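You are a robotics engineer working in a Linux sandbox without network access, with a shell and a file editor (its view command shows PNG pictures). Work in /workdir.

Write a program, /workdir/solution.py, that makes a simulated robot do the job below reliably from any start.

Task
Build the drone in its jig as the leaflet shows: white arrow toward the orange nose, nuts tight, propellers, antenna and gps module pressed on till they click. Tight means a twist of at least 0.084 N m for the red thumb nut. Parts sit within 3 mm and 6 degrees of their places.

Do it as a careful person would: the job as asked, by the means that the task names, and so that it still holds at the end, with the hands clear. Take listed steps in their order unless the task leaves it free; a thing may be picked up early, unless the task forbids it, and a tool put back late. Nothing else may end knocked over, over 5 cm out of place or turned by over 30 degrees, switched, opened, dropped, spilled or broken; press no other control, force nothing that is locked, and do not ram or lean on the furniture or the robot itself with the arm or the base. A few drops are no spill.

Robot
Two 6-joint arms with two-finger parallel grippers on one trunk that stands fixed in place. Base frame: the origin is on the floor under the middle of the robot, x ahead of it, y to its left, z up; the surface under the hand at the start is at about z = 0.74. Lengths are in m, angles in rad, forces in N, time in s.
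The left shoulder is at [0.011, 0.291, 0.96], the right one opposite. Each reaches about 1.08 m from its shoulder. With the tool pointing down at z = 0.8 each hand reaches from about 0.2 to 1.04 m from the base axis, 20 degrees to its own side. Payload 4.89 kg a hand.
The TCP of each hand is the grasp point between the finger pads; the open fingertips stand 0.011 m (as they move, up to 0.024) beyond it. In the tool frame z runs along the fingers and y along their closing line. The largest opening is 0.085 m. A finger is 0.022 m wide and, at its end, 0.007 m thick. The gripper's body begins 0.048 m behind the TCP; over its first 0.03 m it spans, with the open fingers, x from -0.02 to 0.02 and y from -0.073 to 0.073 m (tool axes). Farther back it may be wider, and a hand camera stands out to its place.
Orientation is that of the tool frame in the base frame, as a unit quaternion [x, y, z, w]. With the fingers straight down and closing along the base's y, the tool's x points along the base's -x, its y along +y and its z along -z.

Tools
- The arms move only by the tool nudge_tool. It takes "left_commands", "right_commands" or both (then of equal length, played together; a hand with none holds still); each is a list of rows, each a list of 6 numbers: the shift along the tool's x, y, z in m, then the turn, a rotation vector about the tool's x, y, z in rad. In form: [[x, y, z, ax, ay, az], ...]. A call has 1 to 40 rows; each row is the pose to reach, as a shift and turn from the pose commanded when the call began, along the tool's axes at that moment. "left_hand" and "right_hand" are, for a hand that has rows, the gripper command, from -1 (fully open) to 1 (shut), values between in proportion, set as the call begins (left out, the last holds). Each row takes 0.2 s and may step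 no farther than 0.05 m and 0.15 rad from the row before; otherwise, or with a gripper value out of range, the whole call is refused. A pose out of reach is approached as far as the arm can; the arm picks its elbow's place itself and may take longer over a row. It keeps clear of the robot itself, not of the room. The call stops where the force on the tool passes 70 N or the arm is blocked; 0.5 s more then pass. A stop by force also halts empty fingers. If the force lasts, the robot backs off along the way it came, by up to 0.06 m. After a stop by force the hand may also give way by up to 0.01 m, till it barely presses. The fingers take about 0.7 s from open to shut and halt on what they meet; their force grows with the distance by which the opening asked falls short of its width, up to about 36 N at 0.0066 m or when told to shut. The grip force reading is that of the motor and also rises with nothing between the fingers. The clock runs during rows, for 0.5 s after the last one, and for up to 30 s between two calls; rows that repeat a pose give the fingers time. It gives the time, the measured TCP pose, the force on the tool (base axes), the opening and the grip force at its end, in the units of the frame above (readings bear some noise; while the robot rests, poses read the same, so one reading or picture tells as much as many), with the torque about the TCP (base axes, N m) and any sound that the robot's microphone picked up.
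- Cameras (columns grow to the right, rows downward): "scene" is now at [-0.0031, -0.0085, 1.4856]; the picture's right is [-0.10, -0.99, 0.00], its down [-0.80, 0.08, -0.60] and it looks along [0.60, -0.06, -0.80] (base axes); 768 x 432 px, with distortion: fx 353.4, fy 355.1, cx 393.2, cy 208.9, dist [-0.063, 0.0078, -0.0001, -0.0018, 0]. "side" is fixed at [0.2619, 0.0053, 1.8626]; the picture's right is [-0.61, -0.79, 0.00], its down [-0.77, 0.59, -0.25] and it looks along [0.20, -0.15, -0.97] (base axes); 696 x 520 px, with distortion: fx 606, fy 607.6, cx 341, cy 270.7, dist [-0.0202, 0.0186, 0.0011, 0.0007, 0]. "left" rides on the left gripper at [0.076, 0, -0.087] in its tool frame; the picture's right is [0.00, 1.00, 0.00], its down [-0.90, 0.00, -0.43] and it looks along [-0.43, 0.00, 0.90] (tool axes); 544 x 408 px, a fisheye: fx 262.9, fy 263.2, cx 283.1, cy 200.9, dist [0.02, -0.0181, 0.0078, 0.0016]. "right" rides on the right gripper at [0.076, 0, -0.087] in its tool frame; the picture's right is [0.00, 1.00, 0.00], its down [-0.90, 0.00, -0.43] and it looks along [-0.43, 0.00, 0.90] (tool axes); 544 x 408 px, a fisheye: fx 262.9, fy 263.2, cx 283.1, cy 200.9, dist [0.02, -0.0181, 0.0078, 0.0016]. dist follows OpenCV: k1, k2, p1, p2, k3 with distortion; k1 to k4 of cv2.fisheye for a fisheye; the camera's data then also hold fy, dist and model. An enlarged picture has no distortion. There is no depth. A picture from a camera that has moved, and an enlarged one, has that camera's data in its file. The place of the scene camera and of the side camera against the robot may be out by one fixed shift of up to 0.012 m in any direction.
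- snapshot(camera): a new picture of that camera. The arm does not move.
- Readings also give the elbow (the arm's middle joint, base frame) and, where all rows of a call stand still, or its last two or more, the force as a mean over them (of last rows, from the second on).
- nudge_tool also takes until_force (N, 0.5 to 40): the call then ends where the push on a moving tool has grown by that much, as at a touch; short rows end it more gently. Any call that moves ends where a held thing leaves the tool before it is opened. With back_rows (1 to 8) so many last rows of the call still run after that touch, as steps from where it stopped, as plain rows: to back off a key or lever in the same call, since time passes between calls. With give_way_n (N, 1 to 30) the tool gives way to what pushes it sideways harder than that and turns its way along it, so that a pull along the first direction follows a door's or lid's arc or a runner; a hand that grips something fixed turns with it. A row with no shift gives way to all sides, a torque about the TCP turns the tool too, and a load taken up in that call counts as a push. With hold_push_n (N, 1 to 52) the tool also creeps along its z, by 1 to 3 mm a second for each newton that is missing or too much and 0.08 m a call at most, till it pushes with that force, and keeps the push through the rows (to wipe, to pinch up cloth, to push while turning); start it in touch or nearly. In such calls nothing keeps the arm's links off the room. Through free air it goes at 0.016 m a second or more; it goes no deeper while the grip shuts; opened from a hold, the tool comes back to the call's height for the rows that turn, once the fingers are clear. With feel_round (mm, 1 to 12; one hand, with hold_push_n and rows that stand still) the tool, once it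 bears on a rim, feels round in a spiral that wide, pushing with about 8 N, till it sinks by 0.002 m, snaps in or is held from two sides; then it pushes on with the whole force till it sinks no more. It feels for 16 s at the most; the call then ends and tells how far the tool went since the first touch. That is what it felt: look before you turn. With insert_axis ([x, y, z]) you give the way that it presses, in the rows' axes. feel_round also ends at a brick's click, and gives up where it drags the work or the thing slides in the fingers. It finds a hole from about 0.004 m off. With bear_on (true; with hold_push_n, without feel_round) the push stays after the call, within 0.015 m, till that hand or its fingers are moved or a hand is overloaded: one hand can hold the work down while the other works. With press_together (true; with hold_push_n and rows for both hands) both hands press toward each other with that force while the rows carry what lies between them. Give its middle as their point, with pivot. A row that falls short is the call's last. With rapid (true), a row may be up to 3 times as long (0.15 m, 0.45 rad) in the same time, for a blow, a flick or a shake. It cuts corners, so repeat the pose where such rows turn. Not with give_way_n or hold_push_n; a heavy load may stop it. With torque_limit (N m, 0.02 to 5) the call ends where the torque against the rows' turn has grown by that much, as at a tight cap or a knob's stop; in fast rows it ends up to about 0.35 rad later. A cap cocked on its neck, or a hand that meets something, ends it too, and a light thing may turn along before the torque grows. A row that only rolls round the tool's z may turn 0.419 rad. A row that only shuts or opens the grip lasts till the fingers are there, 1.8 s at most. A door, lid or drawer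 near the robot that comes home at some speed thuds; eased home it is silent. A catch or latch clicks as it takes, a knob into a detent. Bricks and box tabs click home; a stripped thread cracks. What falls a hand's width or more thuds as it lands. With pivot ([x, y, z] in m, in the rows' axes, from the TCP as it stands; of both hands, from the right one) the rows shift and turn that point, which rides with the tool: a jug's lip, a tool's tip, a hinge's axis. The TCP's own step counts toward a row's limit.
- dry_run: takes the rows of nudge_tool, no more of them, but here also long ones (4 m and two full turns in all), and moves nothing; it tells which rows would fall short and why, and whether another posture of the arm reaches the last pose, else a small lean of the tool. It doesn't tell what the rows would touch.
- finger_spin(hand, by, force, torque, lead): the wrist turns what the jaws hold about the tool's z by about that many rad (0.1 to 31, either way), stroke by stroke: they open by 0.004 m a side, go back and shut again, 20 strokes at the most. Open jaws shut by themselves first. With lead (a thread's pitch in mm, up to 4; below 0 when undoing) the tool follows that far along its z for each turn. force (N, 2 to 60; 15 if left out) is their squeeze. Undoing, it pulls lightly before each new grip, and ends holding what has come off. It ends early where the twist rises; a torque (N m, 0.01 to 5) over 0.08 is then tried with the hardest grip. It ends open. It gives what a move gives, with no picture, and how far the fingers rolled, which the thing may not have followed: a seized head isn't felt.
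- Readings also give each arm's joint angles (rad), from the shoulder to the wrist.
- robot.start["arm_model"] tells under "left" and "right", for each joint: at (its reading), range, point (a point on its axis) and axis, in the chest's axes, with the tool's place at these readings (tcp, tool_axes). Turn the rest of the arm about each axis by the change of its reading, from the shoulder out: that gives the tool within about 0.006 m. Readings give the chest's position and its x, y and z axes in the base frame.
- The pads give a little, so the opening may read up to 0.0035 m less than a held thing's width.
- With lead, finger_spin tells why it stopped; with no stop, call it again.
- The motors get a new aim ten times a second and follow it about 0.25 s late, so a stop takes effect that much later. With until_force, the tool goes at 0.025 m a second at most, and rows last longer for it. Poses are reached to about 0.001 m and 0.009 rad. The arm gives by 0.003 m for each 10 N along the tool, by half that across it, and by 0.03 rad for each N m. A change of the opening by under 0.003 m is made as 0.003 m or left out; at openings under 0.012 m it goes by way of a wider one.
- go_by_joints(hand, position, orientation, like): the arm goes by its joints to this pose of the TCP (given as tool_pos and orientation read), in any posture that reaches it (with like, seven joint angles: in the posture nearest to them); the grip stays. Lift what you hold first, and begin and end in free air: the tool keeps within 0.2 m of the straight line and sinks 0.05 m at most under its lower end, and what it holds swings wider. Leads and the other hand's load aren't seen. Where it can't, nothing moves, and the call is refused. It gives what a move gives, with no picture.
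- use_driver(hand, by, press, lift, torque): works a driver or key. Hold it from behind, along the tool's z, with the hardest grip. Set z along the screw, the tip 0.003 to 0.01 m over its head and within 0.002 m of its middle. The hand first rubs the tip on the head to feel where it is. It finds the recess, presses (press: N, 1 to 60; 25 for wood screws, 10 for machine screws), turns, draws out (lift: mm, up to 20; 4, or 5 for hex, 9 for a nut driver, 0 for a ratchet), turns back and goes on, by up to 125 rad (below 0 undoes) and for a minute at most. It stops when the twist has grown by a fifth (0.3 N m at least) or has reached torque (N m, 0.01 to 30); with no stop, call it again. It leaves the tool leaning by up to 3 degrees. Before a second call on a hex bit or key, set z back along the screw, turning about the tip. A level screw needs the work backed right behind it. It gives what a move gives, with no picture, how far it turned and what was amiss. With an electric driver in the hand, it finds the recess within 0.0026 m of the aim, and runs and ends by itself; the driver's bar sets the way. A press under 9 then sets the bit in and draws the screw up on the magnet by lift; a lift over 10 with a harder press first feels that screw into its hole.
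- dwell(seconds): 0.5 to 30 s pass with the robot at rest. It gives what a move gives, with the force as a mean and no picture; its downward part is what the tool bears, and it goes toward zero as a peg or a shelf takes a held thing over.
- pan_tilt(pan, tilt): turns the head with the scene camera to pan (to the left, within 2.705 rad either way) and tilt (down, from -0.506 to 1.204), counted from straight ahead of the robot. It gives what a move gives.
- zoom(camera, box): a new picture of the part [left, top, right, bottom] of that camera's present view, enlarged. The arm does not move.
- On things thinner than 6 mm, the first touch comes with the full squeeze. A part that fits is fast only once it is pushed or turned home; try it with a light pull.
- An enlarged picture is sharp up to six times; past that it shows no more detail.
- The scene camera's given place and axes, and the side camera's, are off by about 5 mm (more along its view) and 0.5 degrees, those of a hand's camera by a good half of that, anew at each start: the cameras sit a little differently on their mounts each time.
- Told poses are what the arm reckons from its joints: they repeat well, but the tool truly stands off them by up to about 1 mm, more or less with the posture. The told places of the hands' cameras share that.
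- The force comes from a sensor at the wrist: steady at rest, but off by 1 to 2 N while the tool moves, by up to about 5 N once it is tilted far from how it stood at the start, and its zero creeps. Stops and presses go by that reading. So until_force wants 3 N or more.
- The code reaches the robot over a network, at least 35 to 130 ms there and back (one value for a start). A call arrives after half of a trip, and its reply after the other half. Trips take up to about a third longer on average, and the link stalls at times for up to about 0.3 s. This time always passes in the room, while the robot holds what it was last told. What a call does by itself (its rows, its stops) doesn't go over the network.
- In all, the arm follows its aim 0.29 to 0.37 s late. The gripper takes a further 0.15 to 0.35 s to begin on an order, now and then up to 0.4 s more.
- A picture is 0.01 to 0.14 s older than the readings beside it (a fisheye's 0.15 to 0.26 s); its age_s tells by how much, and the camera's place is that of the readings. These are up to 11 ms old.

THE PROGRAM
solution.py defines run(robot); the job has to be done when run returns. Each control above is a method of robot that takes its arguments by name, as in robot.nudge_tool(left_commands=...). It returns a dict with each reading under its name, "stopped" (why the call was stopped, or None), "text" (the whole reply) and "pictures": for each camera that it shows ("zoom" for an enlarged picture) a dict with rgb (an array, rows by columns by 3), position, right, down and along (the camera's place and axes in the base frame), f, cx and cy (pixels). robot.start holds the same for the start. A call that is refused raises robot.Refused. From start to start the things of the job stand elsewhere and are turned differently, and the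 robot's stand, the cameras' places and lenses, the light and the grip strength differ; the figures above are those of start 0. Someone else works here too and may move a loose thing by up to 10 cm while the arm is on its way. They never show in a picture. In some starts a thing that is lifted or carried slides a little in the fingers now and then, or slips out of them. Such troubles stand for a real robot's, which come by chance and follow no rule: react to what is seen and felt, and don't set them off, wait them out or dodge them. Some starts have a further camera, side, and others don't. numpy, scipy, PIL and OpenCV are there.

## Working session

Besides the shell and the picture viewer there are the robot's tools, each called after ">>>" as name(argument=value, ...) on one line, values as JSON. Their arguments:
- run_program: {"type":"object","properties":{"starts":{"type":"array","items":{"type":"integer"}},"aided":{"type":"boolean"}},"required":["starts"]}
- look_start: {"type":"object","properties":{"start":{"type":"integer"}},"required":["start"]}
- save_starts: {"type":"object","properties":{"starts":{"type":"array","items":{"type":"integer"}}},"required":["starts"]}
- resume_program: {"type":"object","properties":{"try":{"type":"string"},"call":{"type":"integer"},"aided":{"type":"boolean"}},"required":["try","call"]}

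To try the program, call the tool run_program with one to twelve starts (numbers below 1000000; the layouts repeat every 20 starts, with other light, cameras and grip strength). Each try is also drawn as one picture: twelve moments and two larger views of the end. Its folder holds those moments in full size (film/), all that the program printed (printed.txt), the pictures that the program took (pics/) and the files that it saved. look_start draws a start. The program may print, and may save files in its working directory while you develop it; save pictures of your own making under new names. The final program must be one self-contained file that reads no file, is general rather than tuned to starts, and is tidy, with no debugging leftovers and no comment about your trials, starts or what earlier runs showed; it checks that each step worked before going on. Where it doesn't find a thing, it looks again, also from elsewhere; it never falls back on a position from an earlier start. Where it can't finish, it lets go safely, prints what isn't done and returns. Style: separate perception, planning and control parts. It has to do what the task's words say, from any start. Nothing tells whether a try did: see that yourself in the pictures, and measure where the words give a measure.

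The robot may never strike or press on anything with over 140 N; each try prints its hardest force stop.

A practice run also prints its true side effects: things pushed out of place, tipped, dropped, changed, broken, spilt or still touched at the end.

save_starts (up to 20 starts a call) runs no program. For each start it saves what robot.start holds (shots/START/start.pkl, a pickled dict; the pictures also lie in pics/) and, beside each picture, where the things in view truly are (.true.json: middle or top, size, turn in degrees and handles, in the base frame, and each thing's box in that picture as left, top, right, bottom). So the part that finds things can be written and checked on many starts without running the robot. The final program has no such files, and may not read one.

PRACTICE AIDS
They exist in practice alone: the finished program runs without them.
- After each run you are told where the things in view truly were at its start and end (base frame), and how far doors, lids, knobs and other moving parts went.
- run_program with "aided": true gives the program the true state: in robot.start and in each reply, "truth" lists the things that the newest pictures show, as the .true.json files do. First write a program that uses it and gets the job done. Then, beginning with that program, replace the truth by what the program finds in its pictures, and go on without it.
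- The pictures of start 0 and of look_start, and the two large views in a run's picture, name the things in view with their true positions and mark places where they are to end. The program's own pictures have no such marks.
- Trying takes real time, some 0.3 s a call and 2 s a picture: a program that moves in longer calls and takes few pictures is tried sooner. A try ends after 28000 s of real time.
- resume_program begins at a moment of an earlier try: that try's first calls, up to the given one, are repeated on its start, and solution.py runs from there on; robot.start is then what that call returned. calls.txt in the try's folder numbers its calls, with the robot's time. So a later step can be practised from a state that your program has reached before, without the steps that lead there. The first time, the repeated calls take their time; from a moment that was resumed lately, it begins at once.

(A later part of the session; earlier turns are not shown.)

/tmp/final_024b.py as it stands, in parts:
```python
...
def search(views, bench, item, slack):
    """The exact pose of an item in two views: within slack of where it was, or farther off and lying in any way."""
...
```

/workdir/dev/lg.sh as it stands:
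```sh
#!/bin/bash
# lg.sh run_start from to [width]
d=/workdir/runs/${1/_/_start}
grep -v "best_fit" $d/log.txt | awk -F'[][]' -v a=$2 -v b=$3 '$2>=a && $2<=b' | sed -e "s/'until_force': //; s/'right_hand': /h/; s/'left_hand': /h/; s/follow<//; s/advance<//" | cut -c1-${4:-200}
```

View /tmp/a.png

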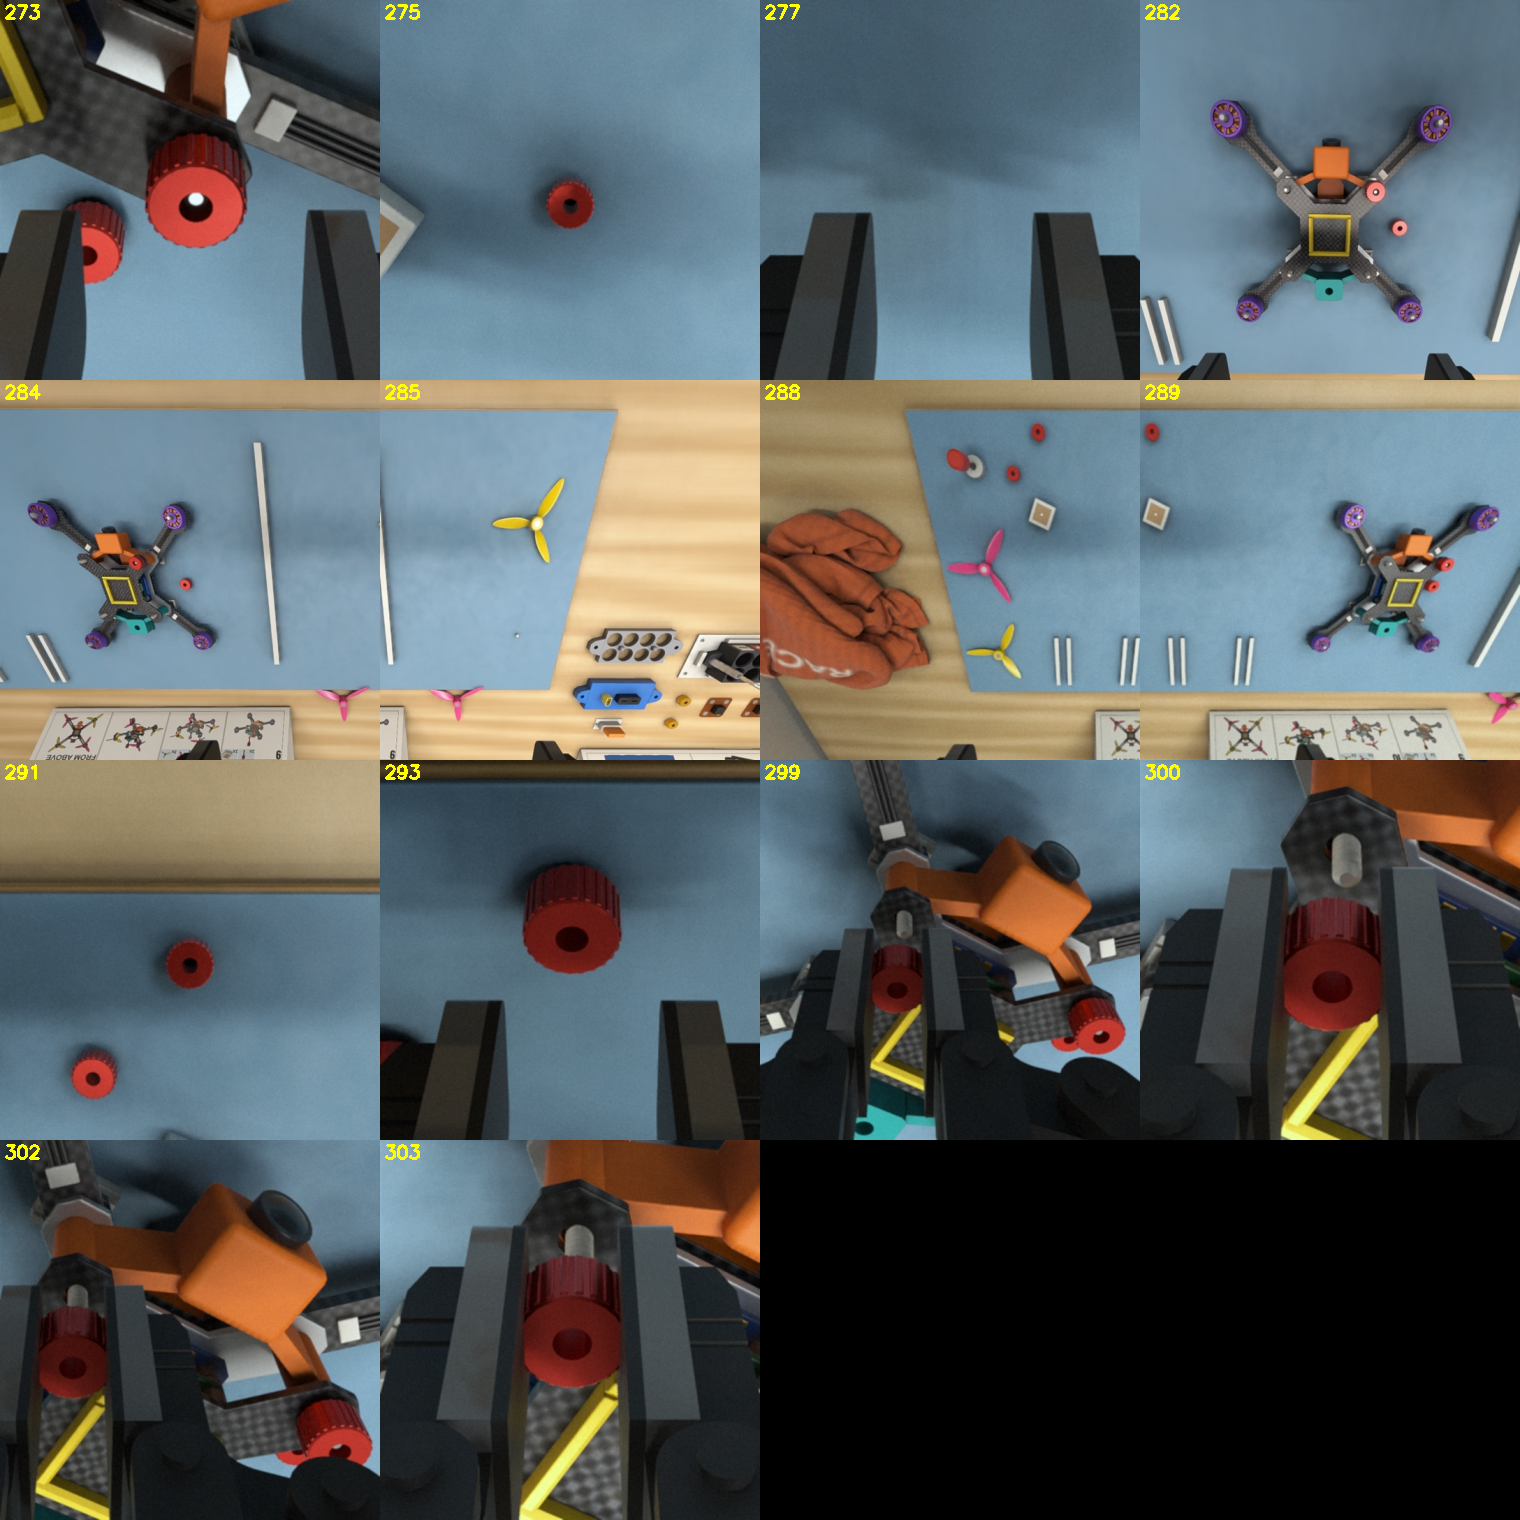

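```bash
cd /workdir && sed -n '/^class View/,/^def mat_tint/p' src/c_perception.py | head -120; sed -n '/^# Exact poses/,/^# The bench/p' src/c_perception.py
```

```text
class View:
    """One picture with its camera, and the gripper that stands in front of it."""

    def __init__(self, picture, mount, tool, opening, bias=(0, 0, 0), tint=None):
        self.rgb = np.asarray(picture["rgb"])
        self.size = np.array(self.rgb.shape[1::-1])
        self.focal = np.array([picture["f"], picture.get("fy", picture["f"])])
        self.centre = np.array([picture["cx"], picture["cy"]])
        self.fisheye = picture["dist"] if picture.get("model") == "fisheye" else None
        self.told = shift(*1000 * np.asarray(picture["position"]) + bias)
        axes = np.array([picture["right"], picture["down"], picture["along"]]).T
        self.told[:3, :3] = Rotation.from_matrix(axes).as_matrix()
        self.mount = mount
        self.tool, self.gripper = tool, gripper_solids(opening)
        self.cache = {}
        self.tint = mat_tint([self]) if tint is None else tint

    @property
    def pose(self):
        return self.told @ self.mount

    @property
    def eye(self):
        return self.pose[:3, 3]

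    def lens(self, local):
        """Pixels of points in the camera's axes."""
        if self.fisheye is None:
            return local[:, :2] / np.maximum(local[:, 2:], 1) * self.focal + self.centre
        off_axis = np.maximum(np.hypot(local[:, 0], local[:, 1]), 1e-9)
        angle = np.arctan2(off_axis, local[:, 2])
        angle = angle * np.polyval(np.r_[self.fisheye[::-1], 1], np.minimum(angle, 1.3) ** 2)
        return local[:, :2] * (angle / off_axis)[:, None] * self.focal + self.centre

    def project(self, points):
        return self.lens(apply(inverse(self.pose), np.atleast_2d(points)))

    def ray(self, pixel):
        return self.pose[:3, :3] @ np.r_[(pixel - self.centre) / self.focal, 1]

    def on_level(self, pixel, z):
        ray = self.ray(pixel)
        return self.eye + ray * (z - self.eye[2]) / ray[2]

    def depth(self, point):
        return apply(inverse(self.pose), point)[2]

    def covers(self, pixels, margin=2):
        return ((pixels >= margin) & (pixels <= self.size - 1 - margin)).all(axis=1)

    def cached(self, key, make):
        if key not in self.cache:
            self.cache[key] = make()
        return self.cache[key]

    def lab(self):
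        return self.cached("lab", lambda: cv2.GaussianBlur(
            cv2.cvtColor(self.rgb.astype(np.float32) / 255, cv2.COLOR_RGB2Lab), (0, 0), 0.9))

    def samples(self):
        """Colours from all over the picture, but for its dark parts."""
        colours = (cv2.blur(self.rgb, (3, 3))[::6, ::6].reshape(-1, 3) + np.float32(1)) / 256
        return colours[colours.max(axis=1) > 0.3]

    def gain(self):
        """Channel gains that give the mat its true colour and a brightness of one."""
        colours = self.samples()
        mat = colours[np.linalg.norm(tints(colours) - self.tint, axis=1) < 0.09]
        if len(mat) < 0.04 * self.size.prod() / 36:
            mat = 0.66 * np.exp([[self.tint[0], 0, self.tint[1]]])
        return (MAT_COLOUR / np.median(mat, axis=0)).astype(np.float32)

    def hsv(self, step):
        small = cv2.resize(self.rgb[:self.size[1] // step * step, :self.size[0] // step * step],
                           tuple(self.size // step), interpolation=cv2.INTER_AREA)
        balanced = small.astype(np.float32) / 255 * self.cached("gain", self.gain)
        return cv2.split(cv2.cvtColor(balanced, cv2.COLOR_RGB2HSV))

    def blind(self, step):
        """Where the gripper hides the scene, in the picture reduced by step."""
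        mask = np.zeros(tuple(self.size // step)[::-1], np.uint8)
        for solid in self.gripper:
            fill_hull(mask, (self.project(apply(self.tool, solid.corners)) + 0.5) / step - 0.5, 1)
        return mask > 0

    def colour(self, name, step=1):
        """How much each pixel of the picture, reduced by step, has this colour (0 to 1)."""
        hue, saturation, value = self.cached(("hsv", step), lambda: self.hsv(step))

        def band(tone):
            middle, width, least, most = HUES[tone]
            return ((1 - ramp(np.abs(wrap(hue - middle, 360)), width, 6)) * ramp(value, 0.16, 0.1)
                    * ramp(saturation, least, 0.12) * (1 - ramp(saturation, most, 0.12)))

        def make():
            plain = 1 - ramp(saturation, 0.17, 0.10)
            if name == "grey":
                share = np.maximum(plain * (1 - ramp(value, 0.95, 0.2)), 1 - ramp(value, 0.30, 0.15))
            elif name == "silver":
                share = plain * ramp(value, 0.52, 0.2)
            elif name == "white":
                share = (1 - ramp(saturation, 0.22, 0.14)) * ramp(value, 0.72, 0.3)
            elif name == "blue":    # anything that is deeper, redder or brighter than the blue mat
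                share = np.max([band("azure"), band("slate"), band("sky") * ramp(value, 1.18, 0.12)], axis=0)
            else:
                share = band(name)
            return (share * ~self.cached(("blind", step), lambda: self.blind(step))).astype(np.float32)
        return self.cached((name, step), make)


def fill_hull(image, pixels, value):
    hull = cv2.convexHull(np.round(np.clip(pixels, -4000, 4000) * 8).astype(np.int32))
    cv2.fillConvexPoly(image, hull, value, cv2.LINE_8, 3)


def hidden(points, eye, place, solids):
    """Which points these solids, standing at place, hide from eye."""
    back = inverse(place)
    points, eye = apply(back, points), apply(back, eye)
    way = eye - points
# Exact poses: draw the part's edges onto the edges in the pictures.

@dataclass
class Fit:
    pose: np.ndarray
    support: float      # share of the visible edge points that lie on an edge of the picture
    points: int = 0     # how many are visible
    mount: np.ndarray = None


def edge_offsets(view, pixels, normals, scales, reach):
    """For each point, the offsets (mm) and strengths of the clearest edges across it."""
    span = int(2.5 * reach * np.median(scales)) + 3
    offsets = np.arange(-span, span + 0.1, 0.5)
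    along = turned(normals, np.pi / 2)[:, None]
    line = (pixels[:, None] + offsets[:, None] * normals[:, None]).astype(np.float32)
    profile = sum(cv2.remap(view.lab(), (line + side * along).astype(np.float32), None, cv2.INTER_LINEAR,
                            borderMode=cv2.BORDER_REPLICATE) for side in (-1.5, 0, 1.5)) / 3
    slope = np.linalg.norm(profile[:, 2:] - profile[:, :-2], axis=2)
    before, here, after = slope[:, :-2], slope[:, 1:-1], slope[:, 2:]
    strength = np.where((here >= before) & (here > after) & (here > 0.8), here, 0)
    exact = offsets[2:-2] + 0.25 * (before - after) / np.minimum(before - 2 * here + after, -1e-6)
    best = np.argsort(-strength, axis=1)[:, :5]
    return (np.take_along_axis(exact, best, 1) / scales[:, None],
            np.minimum(np.take_along_axis(strength, best, 1), 8) ** 2)


def edge_terms(view, shape, place, shown, reach):
    """Edges found near the part's, and how a change of its pose or the camera's mount moves these."""
    to_camera = inverse(view.pose) @ place
    points, tangents = (a[shown] for a in shape.edges(inverse(to_camera)[:3, 3]))
    local = apply(to_camera, points)
    pixels = view.lens(local)
    along = view.lens(apply(to_camera, points + 0.1 * tangents)) - pixels
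    normals = turned(along / np.maximum(np.linalg.norm(along, axis=1, keepdims=True), 1e-9), np.pi / 2)
    offsets, strengths = edge_offsets(view, pixels, normals, view.focal[0] / local[:, 2], reach)
    pull = np.c_[normals, -(normals * local[:, :2]).sum(axis=1) / local[:, 2]]
    own = pull @ to_camera[:3, :3]
    return offsets, strengths, np.c_[own, np.cross(points - shape.middle, own), -pull, -np.cross(local, pull)]


def visible_edges(view, shape, place, others):
    points, tangents = shape.edges(apply(inverse(place), view.eye))
    points = apply(place, points)
    sight = points - view.eye
    end_on = np.abs((tangents @ place[:3, :3].T * sight).sum(axis=1)) > 0.97 * np.linalg.norm(sight, axis=1)
    shown = view.covers(view.project(points)) & ~end_on
    for where, solids in [(place, shape.solids), (view.tool, view.gripper), *others]:
        shown[shown] = ~hidden(points[shown], view.eye, where, solids)
    return shown


def edge_pixels(view, shape, place, others=()):
    points = shape.edges(apply(inverse(place), view.eye))[0]
    return view.project(apply(place, points[visible_edges(view, shape, place, others)]))


def fit_edges(views, shape, guess, spread, reach=1.2, others=(), mount_spread=(0, 0)):
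    """The pose near guess, as the last view has it, at which the part's edges lie on those of the pictures.

    spread tells how far off guess may be (sideways, upward, in tilt, in heading); others are the
    poses and solids of things that may hide it.  The views may sway a little against each other;
    with mount_spread, the mount of their camera is corrected as well.
    """
    last, views = views[-1], [copy(view) for view in views]
    sways = [SWAY if len(views) > 1 else (0, 0)] * len(views)
    doubt = np.r_[np.array(spread)[[0, 0, 1, 2, 2, 3]], np.repeat([mount_spread, *sways], 3)] + 1e-7
    firmness, moved, place = np.diag(doubt ** -2.0), np.zeros(len(doubt)), guess
    stages = [r for r in (3.0, 2.0, 1.2, 0.8, 0.5, 0.35, 0.22, 0.15) if r <= reach]
    for stage, width in enumerate(stages):
        if stage in (0, len(stages) - 3):
            shown = [visible_edges(view, shape, place, others) for view in views]
        terms = [(*found, np.c_[slopes, np.kron(own, slopes[:, 6:])])
                 for view, some, own in zip(views, shown, np.eye(len(views))) if some.any()
                 for *found, slopes in [edge_terms(view, shape, place, some, width)]]
        if not terms:
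            return Fit(guess, 0.0)
        offsets, strengths, slopes = (np.vstack(column) for column in zip(*terms))
        change = np.zeros(len(doubt))
        for _ in range(6):
            belief = strengths * np.exp(-0.5 * ((offsets - (slopes @ change)[:, None]) / width) ** 2)
            belief /= belief.sum(axis=1, keepdims=True) + 3
            noise = max(0.3, width) ** 2
            change = np.linalg.solve((slopes.T * belief.sum(axis=1)) @ slopes / noise + firmness,
                                     slopes.T @ (belief * offsets).sum(axis=1) / noise - firmness @ moved)
        moved += change
        place = place @ shift(*shape.middle) @ twist(change[:6]) @ shift(*-shape.middle)
        for view, sway in zip(views, change[12:].reshape(-1, 6)):
            view.mount = view.mount @ twist(change[6:12] + sway)
    mount = last.mount @ twist(moved[6:12])
    pixel = np.mean([view.depth(apply(place, shape.middle)) / view.focal[0] for view in views])
    on_edge = (np.abs(offsets - (slopes @ change)[:, None]) < max(0.22, 0.9 * pixel)) & (strengths > 1.5)
    support = on_edge.any(axis=1).sum() / max(len(offsets), 45)
    return Fit(last.told @ mount @ inverse(views[-1].pose) @ place, support, len(offsets), mount)


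def best_fit(fits):
    return max(fits, key=lambda fit: fit.support, default=Fit(np.eye(4), 0.0))


def locate(views, shape, guess, slack, others=()):
    """The exact pose of a loose part within slack of guess: lying as usual if that fits, else like guess."""
    likeness, rough = polish(views, shape, *match(views, shape, guess, slack))
    if likeness < LEAST_LIKENESS:
        return Fit(guess, 0.0)
    pivot = np.array(shape.key_point)
    level = shift(*apply(rough, pivot)) @ spin(heading(rough))
    usual = best_fit(fit_edges(views, shape, level @ pitch(angle) @ shift(*-pivot),
                               (2, 3, 0.01 if shape.stubby else 0.1, 0.05), 2.0, others)
                     for angle in shape.leans if tilt(guess) < 1)
    if usual.support > 0.78:
        return usual
    tipped = best_fit(fit_edges(views, shape, start, (2, 3, 0.1, 0.05), 2.0, others) for start in (guess, rough))
    return tipped if tipped.support > usual.support + 0.06 else usual


def search(views, bench, item, slack):
    """The exact pose of an item in two views: within slack of where it was, or farther off and lying in any way."""
    shape, points, sightings = item.shape, [], []
    known, others = [other for other in bench.items if other is not item], bench.covers(item, item.pose)
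    for pair in itertools.product(*(new_patches(view, shape, known)[:6] for view in views)):
        point, miss = meeting_point(views, pair)
        if miss < 0.4 * shape.key_radius and TABLE_Z - 5 < point[2] < MAT_Z + 100:
            points.append(point)
    for point in sorted(points, key=lambda point: apart(point, item.key))[:3]:
        for most in (0, bench.most_tilt(shape)):
            places = [shift(*point) @ attitude for attitude in attitudes(shape, most)]
            places = [place for place in places if bench.sunk(shape, place) < 3 + 0.7 * shape.key_radius]
            sightings += recognise(views, shape, places, most, 6)
    sightings.sort(key=lambda sighting: 0.03 * tilt(sighting[1]) - sighting[0])
    fits = [locate(views, shape, place, 6, others) for _, place in sightings[:8]]
    fits.append(locate(views, shape, item.pose, slack, others))
    count = max(fit.points for fit in fits) + 1

    def merit(fit):
        return (1.5 * (fit.support - 0.4) * fit.points / count + match(views, shape, fit.pose, 1)[0]
                - 0.03 * tilt(fit.pose) - 0.05 * max(0, bench.sunk(shape, fit.pose) - 2.5))

    return max((fit for fit in fits if bench.sunk(shape, fit.pose) < 15), key=merit, default=Fit(item.pose, 0.0))


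def locate_held(view, shape, guess):
    """The pose of a part in the fingers: as it was gripped if that fits, else sunk or swung between the pads."""
    turning = 0.02 if shape.symmetry else 1e-4
    firm = fit_edges([view], shape, guess, (1, 0.3, 0.004 if shape.stubby else 0.04, turning), 2.0)
    if firm.support > 0.7:
        return firm
    pads = view.tool @ shift(z=18)
    slips = [shift(z=-sunk) @ pads @ pitch(angle) @ inverse(pads) @ guess
             for sunk in (0, 2, 4, 6, 8) for angle in np.linspace(-0.3, 0.3, 7)]
    slips = sorted(slips, key=lambda slip: -slide(view, shape, slip, 1.5)[0])[:10]
    slid = best_fit(fit_edges([view], shape, slip, (1, 1, 0.02 if shape.stubby else 0.08, turning), 2.0)
                    for slip in [guess, *slips])
    return slid if slid.support > firm.support + 0.1 else firm


def locate_seated(view, shape, seat, others):
    """The pose of a part that has been let go in its seat; a propeller may have turned meanwhile."""
    if shape.symmetry == 3:
        seat = max((seat @ spin(angle) for angle in np.linspace(-1, 1, 41)),
                   key=lambda place: slide(view, shape, place, 2)[0])
    spread = (0.5, 1, 0.02, 0.03)
    fit = fit_edges([view], shape, seat, spread, 2.0, others)
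    if fit.support > 0.6:
        return fit
    return best_fit([fit, fit_edges([view], shape, slide(view, shape, seat, 4)[1], spread, 2.0, others)])


def calibrate(views, guess):
    """The base plate's pose and the camera's mount, from pictures taken all around the plate."""
    seen = []
    for view in views:
        _, rough = polish([view], FRAME, *slide(view, FRAME, guess, 12))
        seen.append(fit_edges([view], FRAME, rough, (3, 3, 0.03, 0.05)).pose)

    def misfit(x):
        back = inverse(seen[0] @ twist(x[:6]))
        gaps = [untwist(back @ view.told @ twist(x[6:]) @ inverse(view.pose) @ place)
                for view, place in zip(views, seen)]
        return np.r_[(np.array(gaps) * [1, 1, 0.5, 100, 100, 200]).ravel(), x[6:] * np.repeat([0.03, 15], 3)]

    x = least_squares(misfit, np.zeros(12)).x
    for view in views:
        view.mount = twist(x[6:])
    return fit_edges(views, FRAME, seen[0] @ twist(x[:6]), (3, 3, 0.002, 0.05), 0.5, mount_spread=(3, 0.006))


# The bench: the mat, the parts on and around it, and whatever else stands there.
```

```bash
cd /workdir && cat src/z_debug.py | sed -n 1,103p; sed -n 143,200p src/z_debug.py; cat runs/034_start109/pics/346_zoom.json
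```

```text
# ---- development only ----
import pickle as _pk, time as _time, os as _os, sys as _sys, traceback as _tb
_D = dict(n=0, k=0, log=None, t0=_time.time(), rig=None)
_OPT = dict(resume=None, stop=None, skip='', drops=0, most=7, quick='', only='', audit='')
#OPT#
def _L(*a):
    if _D['log'] is None: _D['log'] = open('log.txt', 'w')
    _D['log'].write(f"[{_D['n']}] " + ' '.join(map(str, a)) + '\n'); _D['log'].flush()
def _show(T, tool=False): return f"({T[0,3]:.1f},{T[1,3]:.1f},{T[2,3]:.1f} y{np.degrees(heading(T)):.1f} l{np.degrees(tilt(T) if T[2,2] > -0.3 or not tool else lean(T)):.1f})"
def _d(A, B):
    e = untwist(inverse(A) @ B); return "d(" + " ".join(f"{v:.2f}" for v in e[:3]) + " | " + " ".join(f"{v:.1f}" for v in np.degrees(e[3:])) + ")"
def _who(skip=2):
    f = _sys._getframe(skip); names = []
    while f and len(names) < 2:
        n = f.f_code.co_name
        if not n.startswith(('_', '<')) and n not in ('play', 'call', 'nudge'): names.append(n)
        f = f.f_back
    return '<'.join(names)
_call = Rig.call
def _rcall(self, name, **a):
    r = _call(self, name, **a); _D['n'] += 1
    if name != 'zoom':
        h = next((h for h in self.hands if h.name + '_commands' in a or a.get('hand') == h.name), self.hands[0])
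        rows = a.get(h.name + '_commands', [])
        o = {k: (round(v, 3) if isinstance(v, float) else v) for k, v in a.items() if not k.endswith('_commands') and k not in ('rapid', 'hand')}
        _L(f"t{r['clock']:.0f} {h.name[0]} {_who()} r{len(rows)} {o or ''} -> {_show(h.pose, True)} F{np.round(h.reading('ft_force'), 1).tolist()} w{h.opening:.1f}", ('STOP ' + r['stopped'].replace('stopped in ', '').replace('the force on the tool changed by as much as was asked', 'touch').split('; the commanded')[0][:150]) if r['stopped'] else '')
        with open('texts.txt', 'a') as f: f.write(f"[{_D['n']}] {r['text']}\n")
        extra = [l for l in r['text'].split('\n') if l.strip() and not l.startswith(('clock', 'left', 'right', 'chest', 'head', 'stopped', 'strokes', 'stops so far'))]
        if extra: _L('   TEXT', ' / '.join(extra)[:400])
    return r
Rig.call = _rcall
_vinit = View.__init__
def _view(self, picture, mount, tool, opening, bias=(0, 0, 0), tint=None):
    _vinit(self, picture, mount, tool, opening, bias, tint); self.n = _D['n']
    if picture.get('model') != 'fisheye':
        with open('views.pkl', 'ab') as f: _pk.dump((self.n, {k: v for k, v in picture.items() if k != 'rgb'}, cv2.imencode('.jpg', self.rgb, [1, 97])[1], mount, tool, opening, np.array(bias)), f)
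View.__init__ = _view
_fit = fit_edges
def _fit_edges(views, shape, guess, spread, reach=1.2, others=(), mount_spread=(0, 0)):
    f = _fit(views, shape, guess, spread, reach, others, mount_spread)
    _L(f"   fit {_who()} {shape.name} v{[v.n for v in views]} {_show(f.pose)} s{f.support:.2f} {_d(guess, f.pose)}")
    with open('fits.pkl', 'ab') as o:
        _pk.dump(dict(n=_D['n'], who=_who(), views=[v.n for v in views], shape=shape.name, guess=guess, spread=spread, reach=reach, pose=f.pose, support=f.support,
                      others=[(p, next(s.name for s in [FRAME] + PARTS if s.solids is so)) for p, so in others]), o)
    return f
fit_edges = _fit_edges
_minit = Mishap.__init__
def _mishap(self, *a): _minit(self, *a); _L('MISHAP', *a)
Mishap.__init__ = _mishap
class _P(_pk.Pickler):
    def persistent_id(self, o):
        if isinstance(o, Shape): return ('shape', o.name)
        if isinstance(o, Rig): return ('rig',)
        if isinstance(o, Hand): return ('hand', o.name)
        if isinstance(o, type) and o.__name__ in ('Item', 'Place', 'Bench', 'Grip', 'Plan', 'Solid'): return ('class', o.__name__)
def _save(job):
    _os.makedirs('state', exist_ok=True)
    with open(f"state/{_D['n']}.pkl", 'wb') as f:
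        d = {k: v for k, v in job.__dict__.items() if k not in ('rig', 'hands')}
        import io, zlib
        b = io.BytesIO(); _P(b).dump((d, [(h.mount, h.bias) for h in job.hands])); f.write(zlib.compress(b.getvalue(), 1))
def _load(job, path):
    import io, zlib
    class U(_pk.Unpickler):
        def persistent_load(self, i):
            return {'shape': lambda: next(s for s in [FRAME] + PARTS if s.name == i[1]), 'rig': lambda: job.rig,
                    'hand': lambda: next(h for h in job.hands if h.name == i[1]), 'class': lambda: globals()[i[1]]}[i[0]]()
    d, hs = U(io.BytesIO(zlib.decompress(open(path, 'rb').read()))).load()
    job.__dict__.update(d)
    job.bench.__dict__.setdefault('fallen', set())
    if isinstance(job.in_work, Place): job.in_work = None
    fresh = sum(leaflet(Place(FRAME, None, np.eye(4), 0)), [])
    for p, q in zip(sum(job.steps, []), fresh): p.seat, p.depth = q.seat, q.depth
    for h, (m, b) in zip(job.hands, hs): h.mount, h.bias = m, b
_pick = Job.take
def _jpick(self, plan, *a):
    _save(self)
    _L(f"=== {plan.item.shape.name} {plan.hand.name} at {_show(plan.item.pose)} cost {plan.cost:.1f} cpu {_time.process_time():.0f} real {_time.time() - _D['t0']:.0f}")
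    if _OPT['stop'] == plan.item.shape.name: raise SystemExit
    p = _pick(self, plan, *a); t = p.grip.tool @ shift(z=tip_length(p.grip.width))
    _L(f"   plan {p.hand.name} {'mount' if p.place else 'ASIDE'} at {t[:3, 3].round(1).tolist()} side {np.degrees(heading(t)):.0f} lean {np.degrees(lean(p.grip.tool)):.0f} lift {p.lift:.1f} cost {p.cost:.1f} item {_show(p.item.pose)}"); return p
Job.take = _jpick
_begin = Job.begin
def _jbegin(self, k):
    if _OPT['resume']:
        _D['n'] = int(_os.path.basename(_OPT['resume'])[:-4]); _load(self, _OPT['resume'])
    else:
        _begin(self, k)
        _L('items', [(i.shape.name[:5], *i.key[:2].round().astype(int).tolist()) for i in self.bench.items], [h.bias.round(2) for h in self.hands])
Job.begin = _jbegin
_gap = Hand.gap
_lower = Job.lower
def _jlower(self, plan, seat, feel):
    r = _lower(self, plan, seat, feel); _L(f"   lower {plan.item.shape.name} {r} gap {plan.hand.gap(seat):.1f}"); return r
Job.lower = _jlower
print = lambda *a, _p=print: (_L('PRINT', *a), str(a[0]).startswith('Trying') or _p(str(a[0])[:70]))
_do = Job.do
def _jdo(self, places):
    if places[0].shape.name not in _OPT['skip']: _do(self, places)
Job.do = _jdo
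_follow = Hand.follow
_run = run
def run(robot):
    if _OPT['resume']:
        st = _pk.load(open(_os.path.dirname(_os.path.dirname(_OPT['resume'])) + '/start.pkl', 'rb'))
        now = dict(robot.start); robot.start.update(st)
        _rinit = Rig.__init__
        def init(self, robot):
            _rinit(self, robot); self.readings.update(now)
        Rig.__init__ = init
    _pk.dump(dict(robot.start) if not _OPT['resume'] else st, open('start.pkl', 'wb'))
    try: _run(robot)
    except SystemExit: pass
    except Exception:
        _L(_tb.format_exc()); print(_tb.format_exc()[-120:])
    _L(f"END cpu {_time.process_time():.0f} real {_time.time() - _D['t0']:.0f}")
{"position": [0.6959, -0.0417, 0.9228], "right": [-0.4949, 0.8689, 0.0035], "down": [0.7852, 0.4455, 0.43], "along": [0.372, 0.2155, -0.9028], "f": 1496.2, "cx": 295.1, "cy": -43.2, "age_s": 0.21}
```

```bash
cd /workdir && dev/lg.sh 032_1021 296 312 230 | grep -v "^.*fit .*top plate" | head -60; grep -n "def locate_carrier" -A22 src/*.py | cut -d- -f3- | cut -c1-150; sed -n '/^def leaflet/,/^$/p' src/b_kit.py | head -40
```

```text
[297] t483 r travel r10 {h0.548} -> (793.5,-129.5,800.2 y-179.9 l0.1) F[-0.2, 0.0, -0.4] w19.6 
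[299] t484 r take r3  -> (793.7,-128.7,800.3 y-179.9 l0.1) F[-0.5, 0.3, -0.3] w19.6 
[300] t486 r take r5 {6} -> (793.3,-128.7,776.9 y179.7 l0.5) F[-0.4, 0.0, 0.3] w19.6 
[301] t487 r set_fingers<take r1 {h1.0} -> (793.3,-128.7,776.8 y179.7 l0.5) F[-0.2, 0.2, 0.2] w12.5 
[302] t488 r pull<lift r5 {12} -> (793.4,-128.2,800.9 y179.7 l0.5) F[-0.3, 0.2, -0.4] w12.5 
[302]    plan right mount at [0.0, 0.0, 2.5] side 180 lean 0 lift 0.0 cost 1.4 item (793.6,-128.6,750.3 y-0.0 l0.4)
[303] t491 r travel r9  -> (826.1,-99.4,835.0 y-179.8 l0.0) F[-0.3, 0.4, -0.2] w12.5 
[305]    fit locate_held<line_up thumb nut v[305] (826.0,-99.0,808.5 y0.2 l0.0) s0.76 d(-0.21 0.36 -0.03 | 0.0 0.0 0.0)
[305]    fit locate_carrier<see_seat base plate v[304] (795.8,-68.6,749.8 y-179.9 l0.5) s0.50 d(-1.36 0.80 -0.18 | -0.5 0.1 0.2)
[305]    fit locate_carrier<see_seat base plate v[304] (795.8,-68.6,749.8 y-179.9 l0.5) s0.51 d(-1.38 0.82 -0.17 | -0.5 0.1 0.2)
[306] t492 r line_up r3  -> (827.8,-101.5,836.0 y-179.8 l0.5) F[-0.4, 0.0, -0.1] w12.5 
[308]    fit locate_held<line_up thumb nut v[308] (827.7,-100.9,809.5 y0.2 l0.5) s0.79 d(0.04 0.03 0.00 | 0.0 -0.0 0.0)
[308]    fit locate_carrier<see_seat base plate v[307] (795.5,-68.4,750.0 y-179.9 l0.6) s0.53 d(0.24 -0.15 0.03 | -0.6 -0.1 -0.0)
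[308]    fit locate_carrier<see_seat base plate v[307] (795.3,-68.5,750.2 y-180.0 l0.6) s0.52 d(0.46 -0.13 0.25 | -0.6 -0.1 -0.1)
[309] t495 r lower r8 {4} -> (827.9,-101.7,832.1 y-179.8 l0.3) F[-0.3, 0.0, 1.0] w12.5 STOP row 7 (right hand): touch
[309]    lower thumb nut False gap 9.0
[310] t497 r pull<bring r7 {6} -> (828.0,-101.5,836.1 y-179.8 l0.5) F[0.0, -0.4, -0.3] w12.5 
[311] t499 r travel r7  -> (828.1,-100.5,836.0 y-179.8 l0.0) F[-0.2, 0.1, -0.2] w12.5 
src/c_perception.py:522:def locate_carrier(views, carrier, mounted, others):
    """The pose of the part that is to carry another one; the base plate is known by all that is mounted on it."""
    shape = carrier.shape
    if shape is FRAME:
        shape = joined(carrier, [item for item in mounted if item is not carrier])
    still = fit_edges(views, shape, carrier.pose, (0.4, 0.2, 0.002, 0.004), 0.8, others)
    if still.support > 0.6:
        return still
    moved = fit_edges(views, shape, carrier.pose, (3, 0.2, 0.002, 0.02), 3.0, others)
    return moved if moved.support > still.support + 0.08 else still


def grid(low, high, cell):
    """Middles of the cells of a map, indexed by x and y."""
    return np.stack(np.meshgrid(*(np.arange(a, b, cell) for a, b in zip(low, high)), indexing="ij"), axis=-1)


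def sample(image, pixels):
    columns, rows = np.clip(np.round(pixels), 0, np.array(image.shape[::-1]) - 1).astype(int).T
    return image[rows, columns]


def find_mat(views):
def leaflet(base):
    """The leaflet's steps after the first; the places of one step may be filled in any order."""
    def on_bolts(shape, z, x=0.0, y=0.0, angle=0.0, top=BOLT_TOP):
        return Place(shape, base, shift(x, y, z) @ spin(angle), top - z)
```

```bash
cd /workdir && sed -n '/^def leaflet/,$p' src/b_kit.py; sed -n '/^def make_frame/,/^def make_arm/p' src/b_kit.py; grep -n "def joined" -A16 src/*.py | cut -d- -f3-; grep -n "def make_top" -A22 src/b_kit.py | cut -d- -f2-
```

```text
def leaflet(base):
    """The leaflet's steps after the first; the places of one step may be filled in any order."""
    def on_bolts(shape, z, x=0.0, y=0.0, angle=0.0, top=BOLT_TOP):
        return Place(shape, base, shift(x, y, z) @ spin(angle), top - z)

    arms = [on_bolts(ARM, 13, sx * BOLT, sy * BOLT, np.arctan2(sy, sx)) for sx, sy in CORNERS]
    tail, top = on_bolts(TAIL, 20.5, -BOLT, angle=np.pi), on_bolts(TOP, 44.5)
    return [arms,
            [on_bolts(CLAMP, 18)],
            [on_bolts(SPEED, 20.5, top=PIN_TOP)],
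            [on_bolts(FLIGHT, 29.5, top=PIN_TOP)],
            [on_bolts(POD, 20.5, BOLT), tail],
            [top],
            [replace(on_bolts(NUT, 47, sx * BOLT, sy * BOLT), fastening="screw", proud=6.4) for sx, sy in CORNERS],
            [Place(GPS, top, shift(z=2.5), 4.5, "click", 2.3)],
            [Place(ANTENNA, tail, shift(SOCKET_X, 0, 7.5), 14.4, "click", 4.8)],
            [Place(shape, arm, shift(MOTOR_X, 0, 20.8), 8.2, "click", 4.1)
             for shape, arm in zip([PINK, YELLOW, PINK, YELLOW], arms)]]
def make_frame():
    shape = Shape("base plate", ("orange", (33, 0, 13), 10))
    add_star(shape, 10, 13, "grey")
    nose = [(22.85, -11), (33.8, -11), (46.7, 0), (33.8, 11), (22.85, 11)]
    shape.solid(nose, 10, 13, "orange")
    shape.path(nose, 13)
    for sx, sy in CORNERS:
        shape.solid(circle(sx * BOLT, sy * BOLT, 1.9, 8), 13, BOLT_TOP - 1, None)
        shape.solid(circle(sx * PIN, sy * PIN, 1.5, 8), 13, PIN_TOP - 1, None)
        shape.post(sx * BOLT, sy * BOLT, 20, BOLT_TOP - 12, 1.87)
        shape.post(sx * BOLT, sy * BOLT, BOLT_TOP - 9, BOLT_TOP - 2, 1.98)
        shape.post(sx * PIN, sy * PIN, 19, PIN_TOP - 3, 1.5)
    return shape


def make_arm():
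src/c_perception.py:502:def joined(carrier, items):
    """A shape, in the carrier's axes, that has the edges of these items too."""
    shape = copy(carrier.shape)
    for item in items:
        place, rods = inverse(carrier.pose) @ item.pose, item.shape.rods
        shape.edge(apply(place, item.shape.points), item.shape.tangents @ place[:3, :3].T)
        rods = np.c_[apply(place, rods[:, :3]), rods[:, 3:6] @ place[:3, :3].T, rods[:, 6]]
        shape.rods = np.vstack([shape.rods, rods])
    return shape


def match_drone(view, frame, mounted):
    """The likeness and rough pose of the base plate with all that is mounted on it, should the jig have been pushed."""
    drone = copy(FRAME)
    drone.solids = [Solid(apply(place, at_height(solid.outline, 0))[:, :2], solid.bottom + place[2, 3],
                          solid.top + place[2, 3], solid.colour)
                    for item in mounted for place in [inverse(frame.pose) @ item.pose] for solid in item.shape.solids]
233:def make_top():
    shape = make_plate("top plate", ("yellow", (0, 0, 7), 16), "grey")
    for angle in QUARTERS:
        shape.solid(turned(rectangle(12.7, 15.8, -15.8, 15.8), angle), 2.5, 6, "yellow")
    shape.path(rectangle(-15.8, 15.8, -15.8, 15.8), 7, closed=True)
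    shape.path(rectangle(-12.72, 12.72, -12.72, 12.72), 6, closed=True)
    return shape


def add_grommets(shape):
    for sx, sy in CORNERS:
        shape.solid(circle(sx * PIN, sy * PIN, 3.36, 12), 5, 9, "white")
        shape.solid(circle(sx * PIN, sy * PIN, 1.9, 8), 8.9, 9, None)
        for z, radius in itertools.product((0, 9), (1.94, 3.36)):
            shape.ring(sx * PIN, sy * PIN, z, radius)


def make_speed_controller():
    shape = Shape("speed controller", ("blue", (0, 0, 6), 20))
    half = 20.85
    shape.solid(np.vstack([turned([(half, -18), (half, 18)], a) for a in QUARTERS]), 3.5, 5.1, "blue")
    shape.solid(rectangle(-10.5, 10.5, -20.5, 20.5), 5.1, 7.5, "blue")
    shape.solid(rectangle(-28.5, -21.5, -8, 8), 2.5, 7.5, "yellow")
```

```bash
cd /workdir && cat > dev/nu.py <<'E'
import re,glob,sys,numpy as np
P=r"\(([-\d.]+),([-\d.]+),([-\d.]+) y([-\d.]+) l([-\d.]+)\)"
def pose(l):
    m=re.search(P,l); return np.array([float(x) for x in m.groups()])
out=[]
for d in sorted(sum((glob.glob(f'/workdir/runs/{r}_start*') for r in sys.argv[1:]),[])):
    L=open(d+'/log.txt').read().splitlines()
    cur=None
    for i,l in enumerate(L):
        if '=== ' in l: cur=dict(d=d.split('/')[-1],lines=[],n=l.split()[0]) if 'thumb nut' in l else None; out.append(cur) if cur else None
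        elif cur: cur['lines'].append(l)
recs=[]
for c in out:
    L=c['lines']
    lows=[i for i,l in enumerate(L) if 'lower thumb nut' in l]
    spins=[l for l in L if 'spin<screw_down' in l]
    if not lows or not spins: continue
    first=next(i for i,l in enumerate(L) if re.search(r' (l|r) (advance<)?lower',l))
    prev=[l for l in L[:first] if re.search(r't\d+ (l|r) ',l)][-1]
    hand=re.search(r't\d+ (l|r) ',prev)[1]
    a=pose(L[first]); end=pose(spins[-1]); b=pose(prev)
    held=[l for l in L[:first] if 'locate_held' in l][-1]; hp=pose(held)
    car=[l for l in L[:first] if 'locate_carrier' in l]; 
    sup=float(re.search(r' s([\d.]+) ',car[-1])[1]); tl=pose(car[-1])[4]
    seated=[l for l in L if 'locate_seated' in l]
    sp=pose(seated[-1]) if seated else end*np.nan
    last=pose([l for l in L[:lows[-1]] if re.search(r't\d+ (l|r) ',l)][-1])
    feel=any('feel_round' in l for l in L)
    h=np.radians(a[3]); R=np.array([[np.cos(h),np.sin(h)],[-np.sin(h),np.cos(h)]])
    recs.append(dict(d=c['d'],n=c['n'],hand=hand,ok='True' in L[lows[0]],tries=len(lows),feel=feel,gap=float(L[lows[-1]].split()[-1]),head=a[3],lean=a[4],
        move=(last-a)[:2],tmove=R@(last-a)[:2],sup=sup,tl=tl,seat=(sp-a)[:2],tseat=R@(sp-a)[:2],two=len(car)))
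import pickle; pickle.dump(recs,open('/tmp/nu.pkl','wb'))
print(len(recs),'first ok',np.mean([r['ok'] for r in recs]),'feel',np.mean([r['feel'] for r in recs]))
print('gaps',np.round(np.percentile([r['gap'] for r in recs],[0,2,10,50,90,100]),1))
for r in recs:
    if not r['ok']: print(r['d'][:3],r['d'][9:],r['n'],r['hand'],'tries',r['tries'],'feel',int(r['feel']),'gap',r['gap'],'head %.0f'%r['head'],'base',r['move'].round(1),'tool',r['tmove'].round(1),'sup',r['sup'],'tilt',r['tl'])
E
python3 dev/nu.py 022 024 032 | head -80
```

```text
Traceback (most recent call last):
  File "/workdir/dev/nu.py", line 22, in <module>
    held=[l for l in L[:first] if 'locate_held' in l][-1]; hp=pose(held)
         ~~~~~~~~~~~~~~~~~~~~~~~~~~~~~~~~~~~~~~~~~~~~^^^^
IndexError: list index out of range
```

```bash
cd /workdir && sed -i "s/    held=\[l for l in L\[:first\] if 'locate_held' in l\]\[-1\]; hp=pose(held)/    if not any('locate_held' in l for l in L[:first]): continue/" dev/nu.py && python3 dev/nu.py 022 024 032 | head -80
```

```text
140 first ok 0.6214285714285714 feel 0.2357142857142857
gaps [2.  2.7 3.3 4.  4.7 5.5]
022 48 [280] r tries 2 feel 0 gap 3.8 head -165 base [-1.  -0.7] tool [1.1 0.4] sup 0.64 tilt 0.2
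022 49 [345] r tries 2 feel 1 gap 4.1 head -166 base [-1.8  0.9] tool [ 1.5 -1.3] sup 0.47 tilt 0.1
022 49 [385] r tries 2 feel 0 gap 4.7 head -151 base [ 0.  -0.1] tool [0.  0.1] sup 0.55 tilt 0.1
022 49 [426] l tries 2 feel 1 gap 2.9 head 151 base [1.  0.1] tool [-0.8 -0.6] sup 0.51 tilt 0.3
022 50 [296] r tries 2 feel 1 gap 2.7 head -165 base [-3.3  0.7] tool [ 3.  -1.5] sup 0.44 tilt 0.3
022 50 [335] r tries 2 feel 1 gap 3.6 head -166 base [-2.9 -1.9] tool [3.3 1.1] sup 0.45 tilt 0.2
022 50 [378] r tries 2 feel 0 gap 4.4 head -165 base [-1.2  0.2] tool [ 1.1 -0.5] sup 0.4 tilt 0.3
022 50 [417] r tries 2 feel 1 gap 4.2 head -151 base [-2.4 -0.7] tool [ 2.4 -0.6] sup 0.52 tilt 0.1
022 52 [313] r tries 2 feel 0 gap 4.0 head -166 base [-1.2 -1.1] tool [1.4 0.8] sup 0.51 tilt 0.4
022 52 [384] r tries 2 feel 1 gap 4.3 head -165 base [-0.6 -0.2] tool [0.6 0. ] sup 0.44 tilt 0.2
022 52 [424] r tries 2 feel 0 gap 3.7 head -150 base [-0.7  0.8] tool [ 0.2 -1. ] sup 0.4 tilt 0.3
022 53 [250] r tries 2 feel 0 gap 4.1 head -164 base [-1.6 -0.5] tool [1.7 0. ] sup 0.5 tilt 0.1
022 53 [307] r tries 2 feel 1 gap 4.0 head 180 base [-2.4 -0.5] tool [2.4 0.5] sup 0.52 tilt 0.5
022 53 [381] r tries 2 feel 1 gap 4.3 head -151 base [-1.5 -0.3] tool [ 1.5 -0.5] sup 0.39 tilt 0.0
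022 54 [288] r tries 2 feel 0 gap 3.4 head -150 base [0. 1.] tool [-0.5 -0.9] sup 0.49 tilt 0.0
022 54 [329] l tries 2 feel 1 gap 3.7 head 165 base [-2.7  2.3] tool [ 3.2 -1.5] sup 0.5 tilt 0.1
022 54 [370] r tries 2 feel 0 gap 3.7 head -151 base [-0.8 -0.6] tool [1.  0.1] sup 0.43 tilt 0.0
022 56 [236] r tries 2 feel 0 gap 4.0 head -165 base [-0.5 -0.1] tool [ 0.5 -0. ] sup 0.62 tilt 0.2
022 56 [309] r tries 2 feel 1 gap 3.4 head -151 base [0.2 1.7] tool [-1.  -1.4] sup 0.49 tilt 0.1
022 57 [267] r tries 2 feel 1 gap 4.3 head -165 base [0.5 0.1] tool [-0.5  0. ] sup 0.53 tilt 0.1
022 57 [324] r tries 2 feel 1 gap 3.1 head -151 base [-2.3 -2.8] tool [3.4 1.3] sup 0.44 tilt 0.1
022 57 [461] r tries 2 feel 1 gap 3.4 head -167 base [-2.3  1.5] tool [ 1.9 -2. ] sup 0.49 tilt 0.3
022 58 [298] r tries 2 feel 0 gap 3.5 head -150 base [-0.6  0. ] tool [ 0.5 -0.3] sup 0.41 tilt 0.2
022 59 [264] r tries 2 feel 0 gap 3.6 head -164 base [0.3 0.2] tool [-0.3 -0.1] sup 0.58 tilt 0.1
024 72 [288] r tries 2 feel 1 gap 4.5 head -166 base [-0.8  0.1] tool [ 0.8 -0.3] sup 0.49 tilt 0.0
024 73 [292] r tries 2 feel 0 gap 4.6 head -166 base [-1.4 -0.6] tool [1.5 0.2] sup 0.48 tilt 0.2
024 73 [390] r tries 2 feel 1 gap 3.7 head -165 base [-1.5 -2. ] tool [2.  1.6] sup 0.47 tilt 0.1
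024 75 [372] r tries 2 feel 1 gap 4.5 head -151 base [ 0.5 -0.1] tool [-0.4  0.3] sup 0.48 tilt 0.3
024 76 [266] r tries 2 feel 1 gap 3.6 head -152 base [-1.5  0.4] tool [ 1.1 -1.1] sup 0.61 tilt 0.4
024 77 [325] r tries 2 feel 0 gap 5.5 head -151 base [-1.2 -0.5] tool [ 1.3 -0.2] sup 0.51 tilt 0.2
024 78 [344] r tries 2 feel 1 gap 5.0 head -167 base [-2.6  0.6] tool [ 2.4 -1.2] sup 0.5 tilt 0.3
024 79 [304] r tries 2 feel 0 gap 5.3 head -151 base [-0.5  0. ] tool [ 0.4 -0.2] sup 0.49 tilt 0.3
024 79 [345] r tries 2 feel 1 gap 4.7 head -150 base [0.9 0.4] tool [-1.   0.1] sup 0.44 tilt 0.2
024 81 [271] r tries 2 feel 0 gap 3.9 head 180 base [-0.8 -0.7] tool [0.8 0.7] sup 0.54 tilt 0.3
024 81 [310] r tries 2 feel 0 gap 4.0 head -151 base [-0.7 -0.4] tool [0.8 0. ] sup 0.43 tilt 0.2
024 81 [353] r tries 2 feel 1 gap 4.8 head -166 base [-0.6  1. ] tool [ 0.3 -1.1] sup 0.57 tilt 0.4
024 83 [230] r tries 2 feel 1 gap 3.7 head -166 base [-6.4 -1.4] tool [ 6.5 -0.2] sup 0.57 tilt 0.1
024 83 [304] r tries 2 feel 1 gap 3.1 head -165 base [0.4 1.2] tool [-0.7 -1.1] sup 0.44 tilt 0.2
024 83 [346] r tries 2 feel 1 gap 4.6 head -165 base [-3.9 -1.5] tool [4.2 0.4] sup 0.41 tilt 0.3
032 1004 [241] r tries 2 feel 1 gap 2.0 head -165 base [-1.9  0.5] tool [ 1.7 -1. ] sup 0.59 tilt 0.1
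032 1004 [280] r tries 2 feel 1 gap 3.7 head -150 base [-1.1  0.1] tool [ 0.9 -0.6] sup 0.4 tilt 0.1
032 1004 [320] r tries 2 feel 0 gap 4.3 head -151 base [-1.   0.6] tool [ 0.6 -1. ] sup 0.48 tilt 0.1
032 1021 [294] r tries 2 feel 1 gap 3.9 head -180 base [0.  1.5] tool [-0.  -1.5] sup 0.52 tilt 0.6
032 1021 [336] r tries 2 feel 1 gap 4.1 head -151 base [-4.3  0.2] tool [ 3.7 -2.3] sup 0.43 tilt 0.0
032 1021 [381] r tries 2 feel 1 gap 4.2 head -165 base [-1.8 -0.5] tool [1.9 0. ] sup 0.52 tilt 0.3
032 1029 [301] r tries 2 feel 1 gap 4.7 head -165 base [-1.8  0.7] tool [ 1.6 -1.1] sup 0.32 tilt 0.0
032 1032 [290] r tries 2 feel 1 gap 4.3 head -151 base [-1.2  0.3] tool [ 0.9 -0.8] sup 0.46 tilt 0.2
032 1032 [335] r tries 2 feel 0 gap 4.6 head -166 base [ 0.4 -0.6] tool [-0.2  0.7] sup 0.47 tilt 0.1
032 1032 [377] r tries 2 feel 0 gap 4.6 head -151 base [-0.8  0. ] tool [ 0.7 -0.4] sup 0.5 tilt 0.2
032 1037 [317] r tries 2 feel 1 gap 4.5 head -151 base [-1.9 -0.5] tool [ 1.9 -0.5] sup 0.54 tilt 0.1
032 1086 [381] r tries 2 feel 0 gap 5.0 head -150 base [-1.  -0.1] tool [ 0.9 -0.4] sup 0.47 tilt 0.2
032 1087 [358] r tries 2 feel 1 gap 4.7 head -166 base [0.  0.7] tool [-0.2 -0.7] sup 0.56 tilt 0.4
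032 80 [258] r tries 2 feel 1 gap 4.1 head -165 base [-1.5 -1.5] tool [1.8 1.1] sup 0.54 tilt 0.1
```

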